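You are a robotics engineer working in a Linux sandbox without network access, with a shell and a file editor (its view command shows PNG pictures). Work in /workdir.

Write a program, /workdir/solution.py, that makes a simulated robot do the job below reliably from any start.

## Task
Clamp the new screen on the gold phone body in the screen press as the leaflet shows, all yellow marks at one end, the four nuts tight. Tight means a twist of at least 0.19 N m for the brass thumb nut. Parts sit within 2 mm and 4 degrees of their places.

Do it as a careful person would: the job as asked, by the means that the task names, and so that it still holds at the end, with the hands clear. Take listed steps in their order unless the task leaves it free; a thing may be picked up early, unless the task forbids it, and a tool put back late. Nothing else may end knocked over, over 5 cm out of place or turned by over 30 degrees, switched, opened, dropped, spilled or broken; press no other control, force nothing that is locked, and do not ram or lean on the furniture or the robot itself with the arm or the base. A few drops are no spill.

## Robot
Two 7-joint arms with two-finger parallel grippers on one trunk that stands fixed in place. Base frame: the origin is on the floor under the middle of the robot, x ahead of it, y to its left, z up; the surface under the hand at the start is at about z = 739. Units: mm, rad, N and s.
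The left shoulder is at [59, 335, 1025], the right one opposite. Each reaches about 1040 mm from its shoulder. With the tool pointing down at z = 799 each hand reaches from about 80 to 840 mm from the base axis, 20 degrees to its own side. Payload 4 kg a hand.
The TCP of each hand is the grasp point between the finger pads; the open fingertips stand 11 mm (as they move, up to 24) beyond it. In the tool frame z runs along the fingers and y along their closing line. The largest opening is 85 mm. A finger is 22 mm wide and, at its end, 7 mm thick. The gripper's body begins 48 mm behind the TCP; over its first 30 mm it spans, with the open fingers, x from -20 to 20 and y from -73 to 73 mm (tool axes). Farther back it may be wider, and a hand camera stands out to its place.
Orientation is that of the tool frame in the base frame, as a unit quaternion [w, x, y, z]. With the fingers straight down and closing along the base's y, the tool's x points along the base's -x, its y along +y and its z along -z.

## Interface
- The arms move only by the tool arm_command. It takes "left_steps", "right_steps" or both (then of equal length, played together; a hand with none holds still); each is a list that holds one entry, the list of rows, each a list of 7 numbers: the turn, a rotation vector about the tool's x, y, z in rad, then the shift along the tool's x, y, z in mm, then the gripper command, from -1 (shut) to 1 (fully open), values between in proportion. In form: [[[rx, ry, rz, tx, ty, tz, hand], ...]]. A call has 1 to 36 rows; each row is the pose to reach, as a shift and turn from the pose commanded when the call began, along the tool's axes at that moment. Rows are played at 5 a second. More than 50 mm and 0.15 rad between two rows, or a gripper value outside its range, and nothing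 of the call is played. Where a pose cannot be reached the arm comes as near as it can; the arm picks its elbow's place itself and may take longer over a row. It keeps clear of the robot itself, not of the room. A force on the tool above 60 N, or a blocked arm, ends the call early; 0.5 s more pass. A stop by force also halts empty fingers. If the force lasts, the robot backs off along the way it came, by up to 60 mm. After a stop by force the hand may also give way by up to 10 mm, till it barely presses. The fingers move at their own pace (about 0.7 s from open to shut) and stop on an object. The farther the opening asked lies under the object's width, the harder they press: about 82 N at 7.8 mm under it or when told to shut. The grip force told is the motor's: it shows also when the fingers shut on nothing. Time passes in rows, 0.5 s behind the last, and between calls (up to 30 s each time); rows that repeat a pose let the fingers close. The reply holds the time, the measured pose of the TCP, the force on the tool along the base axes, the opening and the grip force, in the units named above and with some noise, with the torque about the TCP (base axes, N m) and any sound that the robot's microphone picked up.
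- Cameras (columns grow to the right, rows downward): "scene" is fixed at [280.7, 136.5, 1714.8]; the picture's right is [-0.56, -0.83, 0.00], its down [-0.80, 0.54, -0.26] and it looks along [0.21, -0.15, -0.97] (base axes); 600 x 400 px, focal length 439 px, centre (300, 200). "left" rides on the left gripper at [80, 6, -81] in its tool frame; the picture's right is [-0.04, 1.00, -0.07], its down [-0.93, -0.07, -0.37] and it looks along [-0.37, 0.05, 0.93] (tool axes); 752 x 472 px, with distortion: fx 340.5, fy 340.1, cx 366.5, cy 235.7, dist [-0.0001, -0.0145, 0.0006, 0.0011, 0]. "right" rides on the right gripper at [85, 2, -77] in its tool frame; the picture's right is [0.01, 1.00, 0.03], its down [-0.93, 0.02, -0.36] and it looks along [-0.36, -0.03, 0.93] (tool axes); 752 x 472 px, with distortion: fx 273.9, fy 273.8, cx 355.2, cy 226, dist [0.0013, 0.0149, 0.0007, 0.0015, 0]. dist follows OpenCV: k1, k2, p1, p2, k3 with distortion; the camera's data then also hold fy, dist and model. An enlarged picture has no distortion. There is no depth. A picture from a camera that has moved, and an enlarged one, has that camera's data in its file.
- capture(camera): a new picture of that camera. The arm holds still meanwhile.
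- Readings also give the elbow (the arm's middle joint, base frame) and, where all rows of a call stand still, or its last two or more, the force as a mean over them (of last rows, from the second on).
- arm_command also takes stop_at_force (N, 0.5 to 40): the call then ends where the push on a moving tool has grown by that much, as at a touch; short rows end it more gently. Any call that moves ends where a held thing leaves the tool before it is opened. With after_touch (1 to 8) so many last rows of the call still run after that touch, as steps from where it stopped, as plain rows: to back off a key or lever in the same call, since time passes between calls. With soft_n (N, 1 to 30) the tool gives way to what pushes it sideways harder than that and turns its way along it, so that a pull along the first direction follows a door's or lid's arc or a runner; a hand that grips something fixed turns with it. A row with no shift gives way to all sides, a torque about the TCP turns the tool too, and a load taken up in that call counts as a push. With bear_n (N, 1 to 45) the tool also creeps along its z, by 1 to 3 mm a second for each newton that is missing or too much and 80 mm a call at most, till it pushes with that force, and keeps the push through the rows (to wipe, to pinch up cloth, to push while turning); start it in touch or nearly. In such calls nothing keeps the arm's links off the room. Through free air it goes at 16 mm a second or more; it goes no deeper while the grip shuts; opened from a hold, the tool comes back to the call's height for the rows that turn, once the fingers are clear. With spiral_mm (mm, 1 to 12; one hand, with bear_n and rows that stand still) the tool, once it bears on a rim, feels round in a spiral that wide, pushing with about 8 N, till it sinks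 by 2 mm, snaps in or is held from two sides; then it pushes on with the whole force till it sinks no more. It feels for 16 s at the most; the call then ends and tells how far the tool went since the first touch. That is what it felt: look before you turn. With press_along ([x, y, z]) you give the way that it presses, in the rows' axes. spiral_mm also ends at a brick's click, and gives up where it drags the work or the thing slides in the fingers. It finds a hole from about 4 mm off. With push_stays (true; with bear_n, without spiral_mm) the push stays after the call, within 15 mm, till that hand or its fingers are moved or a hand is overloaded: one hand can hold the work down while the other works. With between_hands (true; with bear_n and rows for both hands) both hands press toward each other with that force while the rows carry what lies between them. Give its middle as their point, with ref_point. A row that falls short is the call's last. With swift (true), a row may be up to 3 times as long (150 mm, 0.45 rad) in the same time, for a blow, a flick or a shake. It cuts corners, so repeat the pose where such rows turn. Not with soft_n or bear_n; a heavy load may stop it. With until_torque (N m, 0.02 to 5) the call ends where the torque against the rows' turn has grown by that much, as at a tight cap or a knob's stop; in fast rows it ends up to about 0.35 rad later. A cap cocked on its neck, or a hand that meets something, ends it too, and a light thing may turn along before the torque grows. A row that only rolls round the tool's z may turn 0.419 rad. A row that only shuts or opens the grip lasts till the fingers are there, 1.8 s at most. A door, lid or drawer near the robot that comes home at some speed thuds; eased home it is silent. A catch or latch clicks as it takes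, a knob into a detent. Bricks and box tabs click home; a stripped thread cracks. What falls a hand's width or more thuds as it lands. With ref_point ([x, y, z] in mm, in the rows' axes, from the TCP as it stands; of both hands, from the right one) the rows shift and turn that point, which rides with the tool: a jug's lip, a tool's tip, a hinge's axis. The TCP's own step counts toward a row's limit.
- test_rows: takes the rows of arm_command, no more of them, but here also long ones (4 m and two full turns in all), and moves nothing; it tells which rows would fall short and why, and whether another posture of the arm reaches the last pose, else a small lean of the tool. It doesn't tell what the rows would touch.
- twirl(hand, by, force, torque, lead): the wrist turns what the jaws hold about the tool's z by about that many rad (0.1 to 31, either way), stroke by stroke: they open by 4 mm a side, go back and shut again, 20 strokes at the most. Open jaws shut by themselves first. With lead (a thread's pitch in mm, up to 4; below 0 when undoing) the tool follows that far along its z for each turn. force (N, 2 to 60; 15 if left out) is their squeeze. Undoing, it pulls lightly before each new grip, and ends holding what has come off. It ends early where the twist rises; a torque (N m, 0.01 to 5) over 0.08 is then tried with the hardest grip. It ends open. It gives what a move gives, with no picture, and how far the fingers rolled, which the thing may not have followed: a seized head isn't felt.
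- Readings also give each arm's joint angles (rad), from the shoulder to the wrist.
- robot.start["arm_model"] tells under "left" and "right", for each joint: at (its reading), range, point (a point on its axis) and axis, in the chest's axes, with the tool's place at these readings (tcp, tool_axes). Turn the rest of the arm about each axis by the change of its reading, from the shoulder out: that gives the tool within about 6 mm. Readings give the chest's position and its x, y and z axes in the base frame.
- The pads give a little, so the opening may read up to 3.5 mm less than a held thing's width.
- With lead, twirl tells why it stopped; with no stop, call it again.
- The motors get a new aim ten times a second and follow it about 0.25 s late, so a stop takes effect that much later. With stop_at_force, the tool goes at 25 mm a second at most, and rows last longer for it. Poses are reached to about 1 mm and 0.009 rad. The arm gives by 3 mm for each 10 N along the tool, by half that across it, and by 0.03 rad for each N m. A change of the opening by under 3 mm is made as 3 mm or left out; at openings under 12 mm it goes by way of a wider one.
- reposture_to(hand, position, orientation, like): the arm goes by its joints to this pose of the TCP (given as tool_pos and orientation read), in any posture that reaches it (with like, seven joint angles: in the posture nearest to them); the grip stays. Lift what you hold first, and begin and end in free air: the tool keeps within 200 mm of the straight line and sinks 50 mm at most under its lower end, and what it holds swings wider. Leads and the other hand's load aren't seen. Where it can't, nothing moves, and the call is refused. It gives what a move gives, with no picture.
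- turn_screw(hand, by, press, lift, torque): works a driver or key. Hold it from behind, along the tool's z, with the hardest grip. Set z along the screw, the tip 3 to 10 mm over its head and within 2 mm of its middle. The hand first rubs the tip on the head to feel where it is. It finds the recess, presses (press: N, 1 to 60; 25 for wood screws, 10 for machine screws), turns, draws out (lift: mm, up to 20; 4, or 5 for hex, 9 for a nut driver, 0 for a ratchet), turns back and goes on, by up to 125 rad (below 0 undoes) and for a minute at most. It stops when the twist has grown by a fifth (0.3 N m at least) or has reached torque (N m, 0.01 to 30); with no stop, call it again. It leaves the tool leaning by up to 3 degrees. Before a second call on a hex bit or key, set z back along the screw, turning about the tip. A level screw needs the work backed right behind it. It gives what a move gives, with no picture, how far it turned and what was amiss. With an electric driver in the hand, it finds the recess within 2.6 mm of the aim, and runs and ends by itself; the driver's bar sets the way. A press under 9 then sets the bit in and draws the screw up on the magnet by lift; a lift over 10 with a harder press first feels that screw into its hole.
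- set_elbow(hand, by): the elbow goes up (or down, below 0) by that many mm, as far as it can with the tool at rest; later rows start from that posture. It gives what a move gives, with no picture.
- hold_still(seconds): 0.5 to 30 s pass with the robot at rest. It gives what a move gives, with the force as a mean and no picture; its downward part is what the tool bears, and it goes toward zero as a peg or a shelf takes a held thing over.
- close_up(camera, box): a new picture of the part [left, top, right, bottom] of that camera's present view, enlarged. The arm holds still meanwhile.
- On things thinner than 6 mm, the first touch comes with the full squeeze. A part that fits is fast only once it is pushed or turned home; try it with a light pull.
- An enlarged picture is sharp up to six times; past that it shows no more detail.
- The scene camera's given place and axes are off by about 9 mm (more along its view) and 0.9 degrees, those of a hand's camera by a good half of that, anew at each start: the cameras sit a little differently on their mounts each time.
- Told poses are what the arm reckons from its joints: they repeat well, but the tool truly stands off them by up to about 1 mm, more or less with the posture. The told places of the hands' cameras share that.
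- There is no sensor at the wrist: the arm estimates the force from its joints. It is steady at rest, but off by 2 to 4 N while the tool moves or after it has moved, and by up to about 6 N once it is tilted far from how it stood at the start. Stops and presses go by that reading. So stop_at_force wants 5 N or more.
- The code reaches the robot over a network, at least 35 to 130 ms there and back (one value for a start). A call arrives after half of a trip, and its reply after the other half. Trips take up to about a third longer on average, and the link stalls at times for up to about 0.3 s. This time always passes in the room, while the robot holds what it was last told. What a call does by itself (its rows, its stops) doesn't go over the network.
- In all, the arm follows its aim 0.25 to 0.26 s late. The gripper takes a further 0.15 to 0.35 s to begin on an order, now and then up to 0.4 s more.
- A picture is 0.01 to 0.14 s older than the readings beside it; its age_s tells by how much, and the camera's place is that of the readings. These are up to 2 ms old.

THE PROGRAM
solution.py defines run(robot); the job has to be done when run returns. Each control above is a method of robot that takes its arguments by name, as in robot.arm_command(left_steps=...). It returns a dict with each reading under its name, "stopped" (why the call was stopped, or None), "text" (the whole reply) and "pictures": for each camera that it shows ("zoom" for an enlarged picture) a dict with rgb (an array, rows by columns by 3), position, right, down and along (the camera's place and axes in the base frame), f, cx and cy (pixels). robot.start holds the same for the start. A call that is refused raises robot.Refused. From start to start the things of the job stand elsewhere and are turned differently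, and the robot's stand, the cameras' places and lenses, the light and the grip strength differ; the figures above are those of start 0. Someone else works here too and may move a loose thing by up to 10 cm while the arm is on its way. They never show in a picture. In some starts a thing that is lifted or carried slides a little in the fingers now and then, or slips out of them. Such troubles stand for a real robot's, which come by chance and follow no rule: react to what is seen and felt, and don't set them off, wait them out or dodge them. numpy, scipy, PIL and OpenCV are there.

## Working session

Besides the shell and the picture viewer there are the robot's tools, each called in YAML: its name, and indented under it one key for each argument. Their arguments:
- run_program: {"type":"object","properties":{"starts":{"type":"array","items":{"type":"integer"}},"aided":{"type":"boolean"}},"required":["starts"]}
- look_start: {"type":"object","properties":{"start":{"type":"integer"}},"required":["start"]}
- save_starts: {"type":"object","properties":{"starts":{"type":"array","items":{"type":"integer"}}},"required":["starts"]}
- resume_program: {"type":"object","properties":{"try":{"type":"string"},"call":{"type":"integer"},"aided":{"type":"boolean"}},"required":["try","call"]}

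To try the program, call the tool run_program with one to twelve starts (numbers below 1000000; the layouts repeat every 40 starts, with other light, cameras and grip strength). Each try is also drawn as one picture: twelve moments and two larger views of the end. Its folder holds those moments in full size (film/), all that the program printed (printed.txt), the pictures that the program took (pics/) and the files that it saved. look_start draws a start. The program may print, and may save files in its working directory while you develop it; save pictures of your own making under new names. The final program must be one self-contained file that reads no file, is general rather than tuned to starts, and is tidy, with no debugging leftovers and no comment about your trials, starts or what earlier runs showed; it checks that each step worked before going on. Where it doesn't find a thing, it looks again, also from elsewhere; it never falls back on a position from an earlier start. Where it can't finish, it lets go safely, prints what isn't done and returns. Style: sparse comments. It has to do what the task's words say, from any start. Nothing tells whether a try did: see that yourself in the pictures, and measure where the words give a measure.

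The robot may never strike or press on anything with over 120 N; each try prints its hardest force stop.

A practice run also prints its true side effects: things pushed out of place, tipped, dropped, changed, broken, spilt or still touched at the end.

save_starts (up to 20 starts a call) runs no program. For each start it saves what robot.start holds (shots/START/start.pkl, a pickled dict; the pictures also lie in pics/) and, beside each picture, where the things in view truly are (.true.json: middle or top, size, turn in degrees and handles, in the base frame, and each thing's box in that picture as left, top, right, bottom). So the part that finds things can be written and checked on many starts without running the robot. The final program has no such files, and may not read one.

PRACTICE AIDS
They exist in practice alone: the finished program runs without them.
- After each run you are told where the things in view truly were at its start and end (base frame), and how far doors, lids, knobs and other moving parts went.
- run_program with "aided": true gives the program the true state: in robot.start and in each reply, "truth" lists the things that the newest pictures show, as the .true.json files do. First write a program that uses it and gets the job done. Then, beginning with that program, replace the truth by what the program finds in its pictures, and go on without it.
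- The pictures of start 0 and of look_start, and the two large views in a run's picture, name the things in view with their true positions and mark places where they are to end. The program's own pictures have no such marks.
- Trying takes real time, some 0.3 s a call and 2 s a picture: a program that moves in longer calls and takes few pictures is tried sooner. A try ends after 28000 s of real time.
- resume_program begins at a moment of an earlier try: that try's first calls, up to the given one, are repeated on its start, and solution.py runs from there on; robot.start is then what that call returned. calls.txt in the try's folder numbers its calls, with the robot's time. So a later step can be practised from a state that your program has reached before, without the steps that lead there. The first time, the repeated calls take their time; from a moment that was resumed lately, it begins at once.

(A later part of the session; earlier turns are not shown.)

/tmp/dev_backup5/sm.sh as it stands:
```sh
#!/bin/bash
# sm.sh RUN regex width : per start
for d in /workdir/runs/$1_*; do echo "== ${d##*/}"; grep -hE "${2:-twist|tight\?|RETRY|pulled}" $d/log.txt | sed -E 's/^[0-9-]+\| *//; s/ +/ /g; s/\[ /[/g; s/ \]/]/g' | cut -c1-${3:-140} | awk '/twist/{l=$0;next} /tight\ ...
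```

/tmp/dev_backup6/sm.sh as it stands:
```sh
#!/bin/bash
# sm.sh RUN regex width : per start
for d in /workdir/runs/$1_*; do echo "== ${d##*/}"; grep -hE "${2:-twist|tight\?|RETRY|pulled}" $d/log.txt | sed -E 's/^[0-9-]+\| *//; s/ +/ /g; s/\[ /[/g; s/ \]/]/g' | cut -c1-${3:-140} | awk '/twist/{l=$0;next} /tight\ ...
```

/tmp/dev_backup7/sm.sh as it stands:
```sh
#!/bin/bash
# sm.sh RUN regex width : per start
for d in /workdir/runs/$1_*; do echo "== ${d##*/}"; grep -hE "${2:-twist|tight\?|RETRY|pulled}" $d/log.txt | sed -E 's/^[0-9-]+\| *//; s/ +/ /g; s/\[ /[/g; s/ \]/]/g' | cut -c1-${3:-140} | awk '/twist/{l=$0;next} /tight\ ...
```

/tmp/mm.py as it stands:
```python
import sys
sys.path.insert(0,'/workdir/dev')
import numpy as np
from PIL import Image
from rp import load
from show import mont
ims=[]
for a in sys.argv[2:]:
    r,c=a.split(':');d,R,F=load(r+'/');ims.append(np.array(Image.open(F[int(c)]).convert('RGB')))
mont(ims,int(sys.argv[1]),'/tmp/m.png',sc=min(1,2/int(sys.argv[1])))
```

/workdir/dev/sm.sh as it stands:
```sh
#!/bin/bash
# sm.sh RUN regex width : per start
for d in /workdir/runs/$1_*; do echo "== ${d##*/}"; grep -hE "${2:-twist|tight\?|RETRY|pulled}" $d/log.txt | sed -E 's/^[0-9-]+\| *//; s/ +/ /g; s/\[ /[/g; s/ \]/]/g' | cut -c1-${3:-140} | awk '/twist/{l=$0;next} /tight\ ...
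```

run_program:
  starts: [20,21,22,23,24,25,26,27]

```text
start 20: the program ran to its end; ended at 800 s after 355 calls; force stops 0; side effects: none; picture: runs/028_start20/film.png
truly, at the start (base frame, mm): green mould end middle [695.0, 58.0, 751.0], turned 8.0 degrees; blue clamp bar middle [594.0, 276.0, 751.0], turned -89.0 degrees; green mould end middle [685.0, -40.0, 751.0], turned -1.0 degrees; blue clamp bar middle [588.0, -278.0, 751.0], turned 104.0 degrees; gold phone body middle [557.0, 177.0, 751.0], turned -89.0 degrees; new white screen middle [642.0, 181.0, 749.0], turned -85.0 degrees; orange foam pad middle [562.0, -179.0, 748.0], turned -89.0 degrees; black pressure plate middle [664.0, -168.0, 751.0], turned 98.0 degrees; brass thumb nut middle [551.0, 333.0, 746.0], turned 121.0 degrees; brass thumb nut middle [636.0, 337.0, 746.0], turned -5.0 degrees; brass thumb nut middle [553.0, -324.0, 746.0], turned -106.0 degrees; brass thumb nut middle [631.0, -344.0, 746.0], turned 74.0 degrees; screen press middle [583.0, -1.0, 768.0], turned -89.0 degrees; grey job board middle [612.0, 0.0, 740.0], turned -89.0 degrees; green radio board middle [565.0, -469.0, 748.0], turned -68.0 degrees; blue contact plate middle [496.0, -496.0, 749.0], turned -68.0 degrees
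truly, at the end (base frame, mm): green mould end middle [583.0, 61.0, 764.0], turned 91.0 degrees; blue clamp bar middle [583.0, 32.0, 786.0], turned -90.0 degrees; green mould end middle [584.0, -61.0, 764.0], turned -89.0 degrees; blue clamp bar middle [583.0, -33.0, 786.0], turned 91.0 degrees; gold phone body middle [584.0, 0.0, 762.0], turned -89.0 degrees; new white screen middle [584.0, 0.0, 767.0], turned -89.0 degrees; orange foam pad middle [583.0, 0.0, 771.0], turned -90.0 degrees; black pressure plate middle [582.0, 0.0, 778.0], turned 90.0 degrees; brass thumb nut middle [534.0, 31.0, 797.0], turned -99.0 degrees; brass thumb nut middle [631.0, 33.0, 797.0], turned 133.0 degrees; brass thumb nut middle [632.0, -32.0, 797.0], turned 139.0 degrees; brass thumb nut middle [535.0, -33.0, 797.0], turned -47.0 degrees; blue contact plate middle [496.0, -496.0, 749.0], turned -68.0 degrees; green radio board middle [565.0, -469.0, 748.0], turned -68.0 degrees; test fixture middle [560.0, -606.0, 757.0], turned -68.0 degrees; beige job board middle [581.0, -598.0, 741.0], turned -68.0 degrees
 355  799.8 end: real 1354 cpu 22 retries 0

start 21: the program ran to its end; ended at 779 s after 356 calls; force stops 0; side effects: none; picture: runs/028_start21/film.png
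truly, at the start (base frame, mm): green mould end middle [661.0, 127.0, 754.0], turned 1.0 degrees; blue clamp bar middle [556.0, 335.0, 753.0], turned 95.0 degrees; green mould end middle [671.0, 29.0, 754.0], turned 10.0 degrees; blue clamp bar middle [613.0, -206.0, 753.0], turned 82.0 degrees; gold phone body middle [641.0, -101.0, 753.0], turned -84.0 degrees; new white screen middle [612.0, 248.0, 750.0], turned -74.0 degrees; orange foam pad middle [557.0, -108.0, 748.0], turned -85.0 degrees; black pressure plate middle [527.0, 237.0, 753.0], turned -85.0 degrees; brass thumb nut middle [524.0, 375.0, 749.0], turned -9.0 degrees; brass thumb nut middle [600.0, 382.0, 749.0], turned -96.0 degrees; brass thumb nut middle [577.0, -239.0, 749.0], turned 73.0 degrees; brass thumb nut middle [653.0, -258.0, 749.0], turned 54.0 degrees; screen press middle [566.0, 67.0, 772.0], turned -85.0 degrees; grey job board middle [593.0, 69.0, 742.0], turned -85.0 degrees; blue contact plate middle [513.0, -440.0, 751.0], turned -69.0 degrees; green radio board middle [585.0, -413.0, 751.0], turned -69.0 degrees
truly, at the end (base frame, mm): green mould end middle [560.0, 132.0, 768.0], turned 95.0 degrees; blue clamp bar middle [563.0, 102.0, 791.0], turned 95.0 degrees; green mould end middle [571.0, 2.0, 768.0], turned -85.0 degrees; blue clamp bar middle [569.0, 34.0, 791.0], turned 95.0 degrees; gold phone body middle [566.0, 68.0, 766.0], turned -85.0 degrees; new white screen middle [566.0, 67.0, 771.0], turned -85.0 degrees; orange foam pad middle [566.0, 66.0, 775.0], turned -85.0 degrees; black pressure plate middle [565.0, 66.0, 782.0], turned -85.0 degrees; brass thumb nut middle [511.0, 97.0, 803.0], turned 32.0 degrees; brass thumb nut middle [614.0, 106.0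, 803.0], turned -47.0 degrees; brass thumb nut middle [517.0, 29.0, 803.0], turned -154.0 degrees; brass thumb nut middle [619.0, 37.0, 803.0], turned -173.0 degrees; blue contact plate middle [513.0, -440.0, 751.0], turned -69.0 degrees; green radio board middle [585.0, -413.0, 751.0], turned -69.0 degrees; test fixture middle [578.0, -555.0, 761.0], turned -69.0 degrees; beige job board middle [600.0, -547.0, 743.0], turned -69.0 degrees
 356  779.4 end: real 1456 cpu 24 retries 0

start 22: the program ran to its end; ended at 918 s after 412 calls; force stops 0; side effects: none; picture: runs/028_start22/film.png
truly, at the start (base frame, mm): green mould end middle [668.0, -105.0, 762.0], turned 170.0 degrees; blue clamp bar middle [593.0, 109.0, 761.0], turned -90.0 degrees; green mould end middle [651.0, -216.0, 762.0], turned 174.0 degrees; blue clamp bar middle [563.0, -420.0, 761.0], turned 90.0 degrees; gold phone body middle [599.0, -333.0, 761.0], turned -84.0 degrees; new white screen middle [629.0, 9.0, 759.0], turned -96.0 degrees; orange foam pad middle [513.0, -324.0, 758.0], turned -96.0 degrees; black pressure plate middle [537.0, 19.0, 761.0], turned 94.0 degrees; brass thumb nut middle [552.0, 148.0, 757.0], turned 117.0 degrees; brass thumb nut middle [624.0, 167.0, 757.0], turned 156.0 degrees; brass thumb nut middle [507.0, -482.0, 757.0], turned -163.0 degrees; brass thumb nut middle [561.0, -464.0, 757.0], turned 73.0 degrees; blue contact plate middle [517.0, -581.0, 761.0], turned -96.0 degrees; green radio board middle [597.0, -590.0, 760.0], turned -96.0 degrees; screen press middle [553.0, -155.0, 779.0], turned -96.0 degrees; grey job board middle [582.0, -158.0, 751.0], turned -96.0 degrees
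truly, at the end (base frame, mm): green mould end middle [559.0, -93.0, 775.0], turned 84.0 degrees; blue clamp bar middle [555.0, -122.0, 797.0], turned -96.0 degrees; green mould end middle [547.0, -217.0, 775.0], turned -96.0 degrees; blue clamp bar middle [549.0, -188.0, 797.0], turned 84.0 degrees; gold phone body middle [552.0, -155.0, 773.0], turned -96.0 degrees; new white screen middle [553.0, -156.0, 778.0], turned -96.0 degrees; orange foam pad middle [553.0, -155.0, 782.0], turned -96.0 degrees; black pressure plate middle [553.0, -156.0, 789.0], turned 84.0 degrees; brass thumb nut middle [604.0, -127.0, 808.0], turned 33.0 degrees; brass thumb nut middle [507.0, -118.0, 808.0], turned 26.0 degrees; brass thumb nut middle [501.0, -182.0, 808.0], turned 159.0 degrees; brass thumb nut middle [598.0, -192.0, 808.0], turned 36.0 degrees; blue contact plate middle [517.0, -581.0, 761.0], turned -96.0 degrees; green radio board middle [597.0, -590.0, 760.0], turned -96.0 degrees; test fixture middle [523.0, -718.0, 770.0], turned -96.0 degrees; beige job board middle [548.0, -721.0, 752.0], turned -96.0 degrees
 412  918.0 end: real 1641 cpu 40 retries 0

start 23: the program ran to its end; ended at 801 s after 375 calls; force stops 0; side effects: none; picture: runs/028_start23/film.png
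truly, at the start (base frame, mm): green mould end middle [660.0, -55.0, 762.0], turned -173.0 degrees; blue clamp bar middle [594.0, 188.0, 762.0], turned 82.0 degrees; green mould end middle [645.0, -149.0, 762.0], turned 168.0 degrees; blue clamp bar middle [525.0, -378.0, 762.0], turned 100.0 degrees; gold phone body middle [543.0, 107.0, 761.0], turned 82.0 degrees; new white screen middle [623.0, 86.0, 759.0], turned 77.0 degrees; orange foam pad middle [511.0, -268.0, 759.0], turned -94.0 degrees; black pressure plate middle [607.0, -267.0, 762.0], turned -90.0 degrees; brass thumb nut middle [554.0, 260.0, 757.0], turned 36.0 degrees; brass thumb nut middle [612.0, 263.0, 757.0], turned 150.0 degrees; brass thumb nut middle [511.0, -432.0, 757.0], turned 145.0 degrees; brass thumb nut middle [586.0, -419.0, 757.0], turned -44.0 degrees; screen press middle [548.0, -87.0, 779.0], turned -94.0 degrees; blue contact plate middle [464.0, -537.0, 760.0], turned -98.0 degrees; grey job board middle [576.0, -90.0, 751.0], turned -94.0 degrees; green radio board middle [542.0, -547.0, 760.0], turned -98.0 degrees
truly, at the end (base frame, mm): green mould end middle [553.0, -25.0, 776.0], turned 86.0 degrees; blue clamp bar middle [551.0, -55.0, 798.0], turned 85.0 degrees; green mould end middle [543.0, -150.0, 776.0], turned -94.0 degrees; blue clamp bar middle [546.0, -121.0, 798.0], turned 86.0 degrees; gold phone body middle [548.0, -88.0, 773.0], turned -95.0 degrees; new white screen middle [548.0, -88.0, 779.0], turned -95.0 degrees; black pressure plate middle [547.0, -88.0, 790.0], turned -95.0 degrees; brass thumb nut middle [600.0, -58.0, 809.0], turned -140.0 degrees; brass thumb nut middle [501.0, -51.0, 809.0], turned -30.0 degrees; brass thumb nut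 middle [496.0, -117.0, 809.0], turned 51.0 degrees; brass thumb nut middle [595.0, -124.0, 809.0], turned -146.0 degrees; blue contact plate middle [464.0, -537.0, 760.0], turned -98.0 degrees; green radio board middle [542.0, -547.0, 760.0], turned -98.0 degrees; test fixture middle [466.0, -670.0, 769.0], turned -98.0 degrees; beige job board middle [490.0, -673.0, 752.0], turned -98.0 degrees; white boot stick middle [417.0, -796.0, 770.0], turned -98.0 degrees
 375  800.7 end: real 1391 cpu 19 retries 0

start 24: the program ran to its end; ended at 847 s after 375 calls; force stops 0; side effects: none; picture: runs/028_start24/film.png
truly, at the start (base frame, mm): green mould end middle [716.0, -6.0, 764.0], turned 2.0 degrees; blue clamp bar middle [618.0, 210.0, 762.0], turned 88.0 degrees; green mould end middle [705.0, -104.0, 764.0], turned 7.0 degrees; blue clamp bar middle [608.0, -353.0, 762.0], turned -92.0 degrees; gold phone body middle [660.0, -254.0, 762.0], turned 84.0 degrees; new white screen middle [669.0, 115.0, 760.0], turned -93.0 degrees; orange foam pad middle [574.0, -251.0, 759.0], turned -92.0 degrees; black pressure plate middle [588.0, 117.0, 762.0], turned -92.0 degrees; brass thumb nut middle [608.0, 275.0, 758.0], turned 117.0 degrees; brass thumb nut middle [658.0, 264.0, 758.0], turned -38.0 degrees; brass thumb nut middle [589.0, -405.0, 758.0], turned 145.0 degrees; brass thumb nut middle [645.0, -423.0, 758.0], turned 45.0 degrees; screen press middle [605.0, -68.0, 781.0], turned -92.0 degrees; grey job board middle [634.0, -69.0, 752.0], turned -92.0 degrees
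truly, at the end (base frame, mm): green mould end middle [601.0, -132.0, 777.0], turned -93.0 degrees; blue clamp bar middle [607.0, -34.0, 800.0], turned 87.0 degrees; green mould end middle [608.0, -3.0, 777.0], turned 87.0 degrees; blue clamp bar middle [604.0, -101.0, 800.0], turned -93.0 degrees; gold phone body middle [604.0, -67.0, 775.0], turned -93.0 degrees; new white screen middle [604.0, -67.0, 780.0], turned -93.0 degrees; orange foam pad middle [604.0, -68.0, 785.0], turned -94.0 degrees; black pressure plate middle [604.0, -68.0, 792.0], turned -93.0 degrees; brass thumb nut middle [556.0, -31.0, 812.0], turned -97.0 degrees; brass thumb nut middle [657.0, -36.0, 812.0], turned 134.0 degrees; brass thumb nut middle [552.0, -99.0, 812.0], turned 6.0 degrees; brass thumb nut middle [654.0, -104.0, 812.0], turned -92.0 degrees; blue contact plate middle [510.0, -548.0, 761.0], turned -77.0 degrees; beige job board middle [583.0, -666.0, 753.0], turned -77.0 degrees
 375  846.8 end: real 1390 cpu 19 retries 0

start 25: the program ran to its end; ended at 934 s after 415 calls; force stops 0; side effects: none; picture: runs/028_start25/film.png
truly, at the start (base frame, mm): green mould end middle [729.0, 64.0, 767.0], turned 5.0 degrees; blue clamp bar middle [622.0, 286.0, 766.0], turned -85.0 degrees; green mould end middle [744.0, -42.0, 767.0], turned 7.0 degrees; blue clamp bar middle [674.0, -283.0, 766.0], turned -85.0 degrees; gold phone body middle [595.0, 192.0, 766.0], turned 96.0 degrees; new white screen middle [678.0, 193.0, 763.0], turned -80.0 degrees; orange foam pad middle [628.0, -186.0, 763.0], turned -85.0 degrees; black pressure plate middle [716.0, -183.0, 766.0], turned 105.0 degrees; brass thumb nut middle [592.0, 340.0, 762.0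], turned 145.0 degrees; brass thumb nut middle [648.0, 354.0, 762.0], turned 26.0 degrees; brass thumb nut middle [640.0, -346.0, 762.0], turned 22.0 degrees; brass thumb nut middle [719.0, -348.0, 762.0], turned 162.0 degrees; screen press middle [634.0, 0.0, 784.0], turned -85.0 degrees; grey job board middle [662.0, 3.0, 755.0], turned -85.0 degrees; leaflet middle [872.0, 72.0, 881.0], turned -82.0 degrees; blue contact plate middle [672.0, -461.0, 764.0], turned -104.0 degrees
truly, at the end (base frame, mm): green mould end middle [629.0, 64.0, 780.0], turned 96.0 degrees; blue clamp bar middle [631.0, 33.0, 803.0], turned -85.0 degrees; green mould end middle [641.0, -64.0, 780.0], turned -85.0 degrees; blue clamp bar middle [638.0, -34.0, 803.0], turned -85.0 degrees; gold phone body middle [634.0, -1.0, 778.0], turned -85.0 degrees; new white screen middle [636.0, -1.0, 784.0], turned -85.0 degrees; orange foam pad middle [635.0, -1.0, 788.0], turned -84.0 degrees; black pressure plate middle [635.0, -1.0, 795.0], turned 95.0 degrees; brass thumb nut middle [682.0, 38.0, 815.0], turned -109.0 degrees; brass thumb nut middle [581.0, 29.0, 815.0], turned 113.0 degrees; brass thumb nut middle [587.0, -39.0, 815.0], turned -165.0 degrees; brass thumb nut middle [688.0, -29.0, 815.0], turned -9.0 degrees; blue contact plate middle [672.0, -461.0, 764.0], turned -104.0 degrees; test fixture middle [659.0, -594.0, 774.0], turned -104.0 degrees
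Trying the body again: it slipped out of the fingers
Trying the body again: it slipped out of the fingers
Trying the plate again: it slipped out of the fingers
 415  934.4 end: real 1462 cpu 55 retries 3

start 26: the program ran to its end; ended at 1129 s after 493 calls; force stops 0; side effects: none; picture: runs/028_start26/film.png
truly, at the start (base frame, mm): green mould end middle [784.0, -70.0, 759.0], turned -179.0 degrees; blue clamp bar middle [726.0, 177.0, 759.0], turned -95.0 degrees; green mould end middle [783.0, -190.0, 759.0], turned 156.0 degrees; blue clamp bar middle [673.0, -382.0, 759.0], turned 95.0 degrees; gold phone body middle [683.0, 78.0, 759.0], turned 75.0 degrees; new white screen middle [761.0, 75.0, 757.0], turned 82.0 degrees; orange foam pad middle [645.0, -280.0, 755.0], turned -95.0 degrees; black pressure plate middle [730.0, -294.0, 759.0], turned -112.0 degrees; brass thumb nut middle [710.0, 221.0, 754.0], turned -26.0 degrees; brass thumb nut middle [758.0, 244.0, 754.0], turned -80.0 degrees; brass thumb nut middle [643.0, -422.0, 754.0], turned 46.0 degrees; brass thumb nut middle [684.0, -429.0, 754.0], turned 49.0 degrees; blue contact plate middle [608.0, -613.0, 757.0], turned -95.0 degrees; screen press middle [686.0, -102.0, 774.0], turned -95.0 degrees; grey job board middle [714.0, -104.0, 749.0], turned -95.0 degrees; green radio board middle [683.0, -620.0, 757.0], turned -95.0 degrees
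truly, at the end (base frame, mm): green mould end middle [681.0, -157.0, 771.0], turned -96.0 degrees; blue clamp bar middle [683.0, -131.0, 791.0], turned -96.0 degrees; green mould end middle [692.0, -45.0, 771.0], turned 85.0 degrees; blue clamp bar middle [688.0, -72.0, 791.0], turned 84.0 degrees; gold phone body middle [686.0, -101.0, 769.0], turned -96.0 degrees; new white screen middle [687.0, -101.0, 774.0], turned -96.0 degrees; black pressure plate middle [686.0, -100.0, 783.0], turned -96.0 degrees; brass thumb nut middle [733.0, -76.0, 801.0], turned -6.0 degrees; brass thumb nut middle [644.0, -67.0, 801.0], turned -46.0 degrees; brass thumb nut middle [638.0, -127.0, 801.0], turned 131.0 degrees; brass thumb nut middle [727.0, -135.0, 801.0], turned 126.0 degrees
Trying the screen again: it slipped out of the fingers
Trying the foam again: it lies askew in the fingers
Trying the nut again: it slipped out of the fingers
 493 1129.2 end: real 1870 cpu 40 retries 3

start 27: the program ran to its end; ended at 873 s after 409 calls; force stops 0; side effects: none; picture: runs/028_start27/film.png
truly, at the start (base frame, mm): green mould end middle [689.0, 84.0, 760.0], turned 168.0 degrees; blue clamp bar middle [587.0, 275.0, 760.0], turned 93.0 degrees; green mould end middle [692.0, -29.0, 760.0], turned -28.0 degrees; blue clamp bar middle [613.0, -270.0, 760.0], turned -86.0 degrees; gold phone body middle [664.0, -162.0, 760.0], turned -95.0 degrees; new white screen middle [625.0, 188.0, 758.0], turned -105.0 degrees; orange foam pad middle [567.0, -176.0, 757.0], turned -86.0 degrees; black pressure plate middle [534.0, 164.0, 760.0], turned -83.0 degrees; brass thumb nut middle [540.0, 318.0, 755.0], turned -42.0 degrees; brass thumb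 nut middle [603.0, 344.0, 755.0], turned -107.0 degrees; brass thumb nut middle [563.0, -313.0, 755.0], turned -99.0 degrees; brass thumb nut middle [665.0, -317.0, 755.0], turned -159.0 degrees; screen press middle [577.0, 2.0, 775.0], turned -86.0 degrees; blue contact plate middle [586.0, -486.0, 759.0], turned -86.0 degrees; grey job board middle [607.0, 5.0, 750.0], turned -86.0 degrees; green radio board middle [667.0, -480.0, 759.0], turned -86.0 degrees
truly, at the end (base frame, mm): green mould end middle [574.0, 60.0, 772.0], turned 95.0 degrees; blue clamp bar middle [575.0, 32.0, 792.0], turned 94.0 degrees; green mould end middle [582.0, -54.0, 772.0], turned -86.0 degrees; blue clamp bar middle [580.0, -27.0, 792.0], turned -86.0 degrees; gold phone body middle [578.0, 3.0, 770.0], turned -86.0 degrees; new white screen middle [578.0, 2.0, 775.0], turned -86.0 degrees; orange foam pad middle [577.0, 2.0, 778.0], turned -86.0 degrees; black pressure plate middle [577.0, 2.0, 785.0], turned -86.0 degrees; brass thumb nut middle [620.0, 36.0, 803.0], turned -136.0 degrees; brass thumb nut middle [530.0, 30.0, 803.0], turned 163.0 degrees; brass thumb nut middle [535.0, -30.0, 803.0], turned -86.0 degrees; brass thumb nut middle [624.0, -24.0, 803.0], turned -156.0 degrees; green radio board middle [667.0, -480.0, 759.0], turned -86.0 degrees; test fixture middle [616.0, -621.0, 769.0], turned -86.0 degrees
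 409  872.5 end: real 1544 cpu 21 retries 0
```

```bash
cd /workdir && for d in runs/028_*; do echo "== $d"; grep -h " placed " $d/log.txt | sed -E 's/.*placed //; s/ +/ /g; s/\[ /[/g; s/ \]/]/g' | awk '{gsub(/[\[\]]/,""); printf "%s(%.1f,%.1f,%.1f|%.1f) ", substr($1,1,2),$3,$4,$5,$8} END{print ""}'; done; dev/sm.sh 028 'twist|tight\?' 230 | sed -E 's/twist \[.*\] \[(.*)\]/\1/' | awk '/==/{print;next}{print $(NF-4),$(NF-2),$NF}' | paste -sd' ' | sed 's/== /\n/g'; grep -h "sight foam\|RETRY\|bunched" runs/028_start2[56]/log.txt
```

```text
== runs/028_start20
mo(-0.2,0.2,-0.4|0.1) mo(-0.2,-0.2,-1.2|0.5) bo(0.1,1.1,0.9|0.0) sc(0.5,0.8,0.3|-0.1) fo(-0.8,0.1,-0.4|-0.3) pl(-0.3,-0.8,-0.1|-0.4) ba(0.1,-0.2,-0.1|-0.2) ba(-0.5,-0.4,-0.4|0.1) nu(-0.6,0.3,-1.0|59.8) nu(-0.5,-0.0,-1.0|59.7) nu(-0.3,-0.1,-0.3|119.2) nu(0.1,0.0,-0.2|119.0) 
== runs/028_start21
mo(-0.3,-0.1,-0.5|0.1) mo(0.6,-0.1,0.2|-0.1) bo(-0.2,0.5,1.2|0.3) sc(-0.7,0.8,0.3|0.1) fo(-0.3,0.6,0.7|-0.3) pl(-0.0,0.0,1.1|-0.1) ba(0.4,0.8,-0.1|0.1) ba(1.0,0.4,-0.1|0.4) nu(-0.2,0.3,0.5|55.5) nu(0.1,-0.0,-0.4|55.6) nu(0.1,-0.1,-0.2|115.3) nu(-0.0,-0.1,0.2|115.3) 
== runs/028_start22
mo(-0.1,0.1,-0.5|0.2) mo(-0.2,0.2,-0.9|-0.2) bo(-0.2,-0.1,-0.1|-0.1) sc(0.4,0.2,0.6|-0.1) fo(-1.0,0.0,-0.3|-0.5) pl(-0.7,0.1,1.3|-0.2) ba(-0.8,0.7,-0.0|-0.0) ba(-0.4,-0.3,-1.1|-0.0) nu(-0.2,0.3,-0.0|66.3) nu(0.5,-0.2,-0.8|66.3) nu(-0.4,0.1,0.3|96.3) nu(-0.1,-0.1,0.1|126.2) 
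== runs/028_start23
mo(-0.0,0.1,-0.3|-0.0) mo(0.1,0.1,-0.5|0.2) bo(0.0,0.1,0.8|-0.1) sc(0.2,0.6,0.3|0.1) fo(-0.0,1.0,0.1|0.2) pl(0.1,-0.2,1.1|0.0) ba(0.2,-0.2,-0.2|-0.2) ba(0.7,-0.1,-0.5|0.3) nu(0.6,-0.1,0.9|64.0) nu(-0.1,0.0,0.3|64.2) nu(-0.2,0.2,-0.4|124.3) nu(-0.0,-0.1,-0.0|124.7) 
== runs/028_start24
mo(-0.1,-0.5,-0.5|-0.2) mo(-0.4,0.4,-0.2|-0.0) bo(-1.1,-0.5,0.9|0.1) sc(-0.4,0.2,0.6|0.1) fo(-0.3,0.1,0.5|-0.6) pl(-0.3,-0.4,1.2|-0.2) ba(0.8,-0.2,0.1|-0.1) ba(0.6,0.1,-0.2|-0.1) nu(-0.0,0.0,-0.6|63.2) nu(0.0,0.2,0.1|63.5) nu(-0.1,0.4,-0.8|122.5) nu(0.0,-0.1,0.1|122.6) 
== runs/028_start25
mo(0.2,0.2,-0.3|-0.3) mo(0.5,0.2,-0.6|-0.1) bo(0.8,0.5,0.8|-0.1) sc(0.4,0.1,0.4|-0.2) fo(0.3,-0.0,0.2|0.5) pl(-0.1,0.8,1.0|0.2) ba(-0.5,-0.4,-0.6|-0.1) ba(0.7,0.1,0.2|-0.0) nu(0.1,-0.2,-0.5|54.1) nu(-0.2,-0.2,0.5|54.0) nu(-0.2,0.1,-0.1|114.8) nu(-0.0,-0.3,0.2|114.8) 
== runs/028_start26
mo(0.3,-0.2,-0.8|0.1) mo(0.4,-0.0,-0.2|0.2) bo(-0.5,0.2,0.8|-0.2) sc(-0.4,1.0,0.7|-0.1) fo(0.4,0.1,0.2|-0.3) pl(0.4,-0.1,0.8|-0.2) ba(-0.5,0.1,0.3|-0.1) ba(0.5,0.2,-0.9|0.2) nu(0.2,-0.1,-0.4|65.9) nu(0.3,-0.2,0.1|66.1) nu(-0.0,0.0,-0.1|66.0) nu(0.1,-0.1,-0.4|125.5) 
== runs/028_start27
mo(0.0,0.3,-0.7|-0.3) mo(-0.0,0.3,-1.3|-0.2) bo(-0.6,0.6,0.2|-0.2) sc(0.1,0.6,0.5|-0.2) fo(-0.6,-1.0,0.0|0.6) pl(0.6,-0.2,0.7|-0.1) ba(-0.0,-0.7,-0.1|-0.1) ba(0.1,-0.0,-0.2|-0.3) nu(-0.1,0.1,-0.5|55.6) nu(0.1,-0.0,-0.1|55.7) nu(0.1,0.4,0.1|115.9) nu(-0.2,-0.2,0.3|116.0) 

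028_start20 0.66 0.04 1950.00 0.51 0.03 1950.00 0.69 0.11 1942.50 0.61 0.14 1980.00 
028_start21 0.57 0.00 1695.00 0.55 0.06 1695.00 0.63 0.01 1725.00 0.47 0.01 1725.00 
028_start22 0.42 -0.11 2220.00 0.39 -0.12 2392.50 0.45 0.09 2227.50 0.53 -0.01 2212.50 
028_start23 0.57 0.02 1912.50 0.58 0.12 1942.50 0.51 -0.06 1935.00 0.58 -0.04 1905.00 
028_start24 0.64 0.12 2302.50 0.63 0.09 2317.50 0.52 0.06 2310.00 0.46 0.08 2302.50 
028_start25 0.43 0.07 1987.50 0.65 0.10 2002.50 0.45 -0.03 1995.00 0.53 -0.04 2002.50 
028_start26 0.45 -0.14 2085.00 0.54 -0.15 2100.00 0.49 -0.10 2145.00 0.43 0.04 2115.00 
028_start27 0.42 -0.07 2160.00 0.47 -0.05 2175.00 0.65 -0.09 2197.50 0.45 -0.10 2182.50
0|  86  147.6 RETRY body it slipped out of the fingers
0|  98  176.9 RETRY body it slipped out of the fingers
1| 141  263.3 bunched 23.2 [-1.8  0.6  3.5] 
1| 145  267.9 sight foam c1.00 
1| 147  271.6 sight foam c1.00 
0| 161  293.7 RETRY plate it slipped out of the fingers
0|  88  166.2 RETRY screen it slipped out of the fingers
1| 137  273.5 bunched 20.0 [-1.2 -1.6  3.9] 
1| 141  278.4 sight foam c0.50 
0| 141  278.4 RETRY foam it lies askew in the fingers
1| 164  318.5 bunched 19.2 [-2.5 -2.1  5.6] 
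1| 168  323.2 sight foam c1.00 
1| 170  327.1 sight foam c1.00 
0| 330  711.7 RETRY nut it slipped out of the fingers
```

View /workdir/runs/028_start26/film.png

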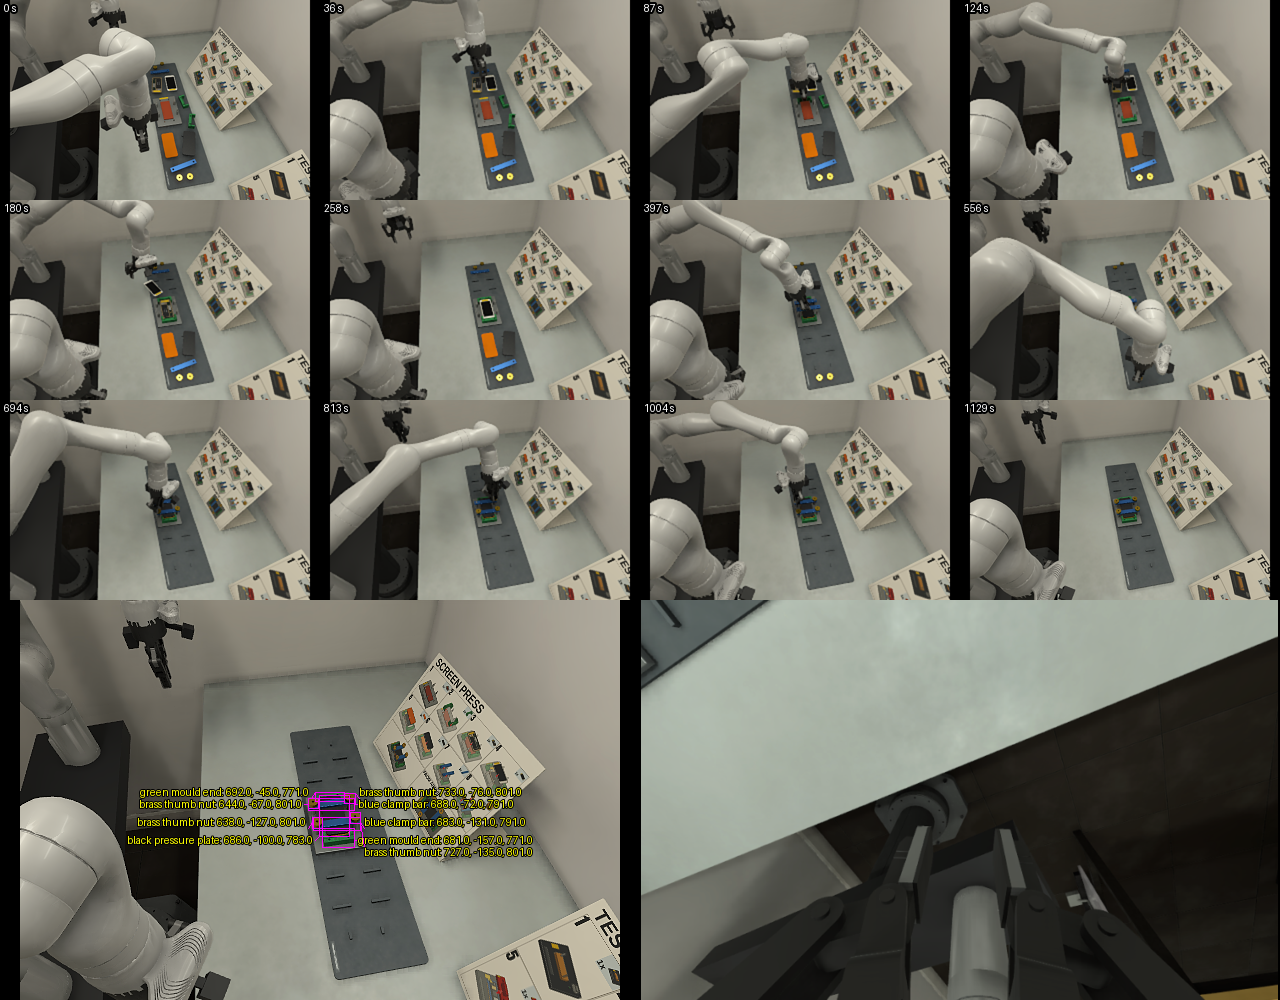

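```bash
cd /workdir && python /tmp/mm.py 2 028_start26:141 028_start26:168; grep -h "stroke\|tight?\|pulled" runs/028_start22/log.txt | sed -E 's/ +/ /g; s/\[ /[/g; s/ \]/]/g' | cut -c1-170 | sed -n 10,26p;  grep -h "twist" runs/028_start22/log.txt | sed -E 's/ +/ /g; s/\[ /[/g; s/ \]/]/g' | cut -c1-200 | sed -n 1,24p
```

```text
0| 257 493.0 pulled 0.00 [1.3 0.2 -2.5] height 4.83
1| 262 505.7 stroke 292.50 120 26.0 [1.2 -2.7 0.1] -0.02 
1| 266 517.9 stroke 292.50 412.50 24.4 [2.7 -0.8 -0.4] -0.17 
1| 270 530.0 stroke 292.50 705.00 26.4 [2.9 -0.9 0.5] -0.06 
1| 274 541.0 stroke 112.50 997.50 stopped in row 6 (right hand): the torque grew by the amount 24.4 [0.3 -0.8 -2.4] -0.03 
0| 280 547.3 tight? False 1132.50 
1| 284 558.5 stroke 292.50 1132.50 24.4 [3.1 -0.2 -2.] -0.26 
1| 288 570.4 stroke 292.50 1425.00 26.4 [0.6 -2.4 -0.9] -0.28 
1| 292 581.9 stroke 292.50 1717.50 24.4 [-0.4 -2.3 -1.4] -0.25 
1| 296 595.4 stroke 292.50 2010.00 26.4 [2.6 1. -1.3] -0.10 
1| 300 605.2 stroke 82.50 2302.50 stopped in row 5 (right hand): the torque grew by the amount 24.9 [0.5 -1.3 0.] 0.00 
0| 304 609.4 tight? True 2392.50 
0| 322 642.1 pulled 0.00 [-2.6 2. -1.8] height 5.35
1| 327 657.3 stroke 292.50 120 26.4 [-0.3 1.4 -0.5] 0.02 
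1| 331 674.8 stroke 292.50 412.50 24.4 [-0.1 -1.8 2.3] 0.08 
1| 335 690.6 stroke 292.50 705.00 26.4 [-1.1 -1.9 0.3] 0.03 
1| 339 705.3 stroke 292.50 997.50 24.4 [0.8 -1.2 -1.1] 0.04 
1| 239 462.0 twist [0. 0.42] [24.4 24.4] 0.21 base -0.11
1| 240 463.0 twist [0. 0.42 0.42] [24.4 24.4 24.4] 0.42 base -0.11
1| 276 543.3 twist [0. 0.03] [24.4 24.4] 0.01 base -0.08
1| 277 544.3 twist [0. 0.03 -0.05] [24.4 24.4 24.4] 0.01 base -0.08
1| 278 545.3 twist [0. 0.03 -0.05 -0.1] [24.4 24.4 24.4 24.4] 0.01 base -0.08
1| 279 546.3 twist [0. 0.03 -0.05 -0.1 -0.16] [24.4 24.4 24.4 24.4 24.4] 0.01 base -0.08
1| 302 607.1 twist [0. 0.63] [24.4 24.9] 0.31 base -0.12
1| 303 608.2 twist [0. 0.63 0.16] [24.4 24.9 25.5] 0.39 base -0.12
1| 357 765.1 twist [0. 0.57] [24.4 24.4] 0.28 base 0.09
1| 358 766.1 twist [0. 0.57 0.33] [24.4 24.4 24.4] 0.45 base 0.09
1| 407 906.7 twist [0. 0.69] [24.4 24.4] 0.35 base -0.01
1| 408 908.5 twist [0. 0.69 0.36] [24.4 24.4 24.9] 0.53 base -0.01
```

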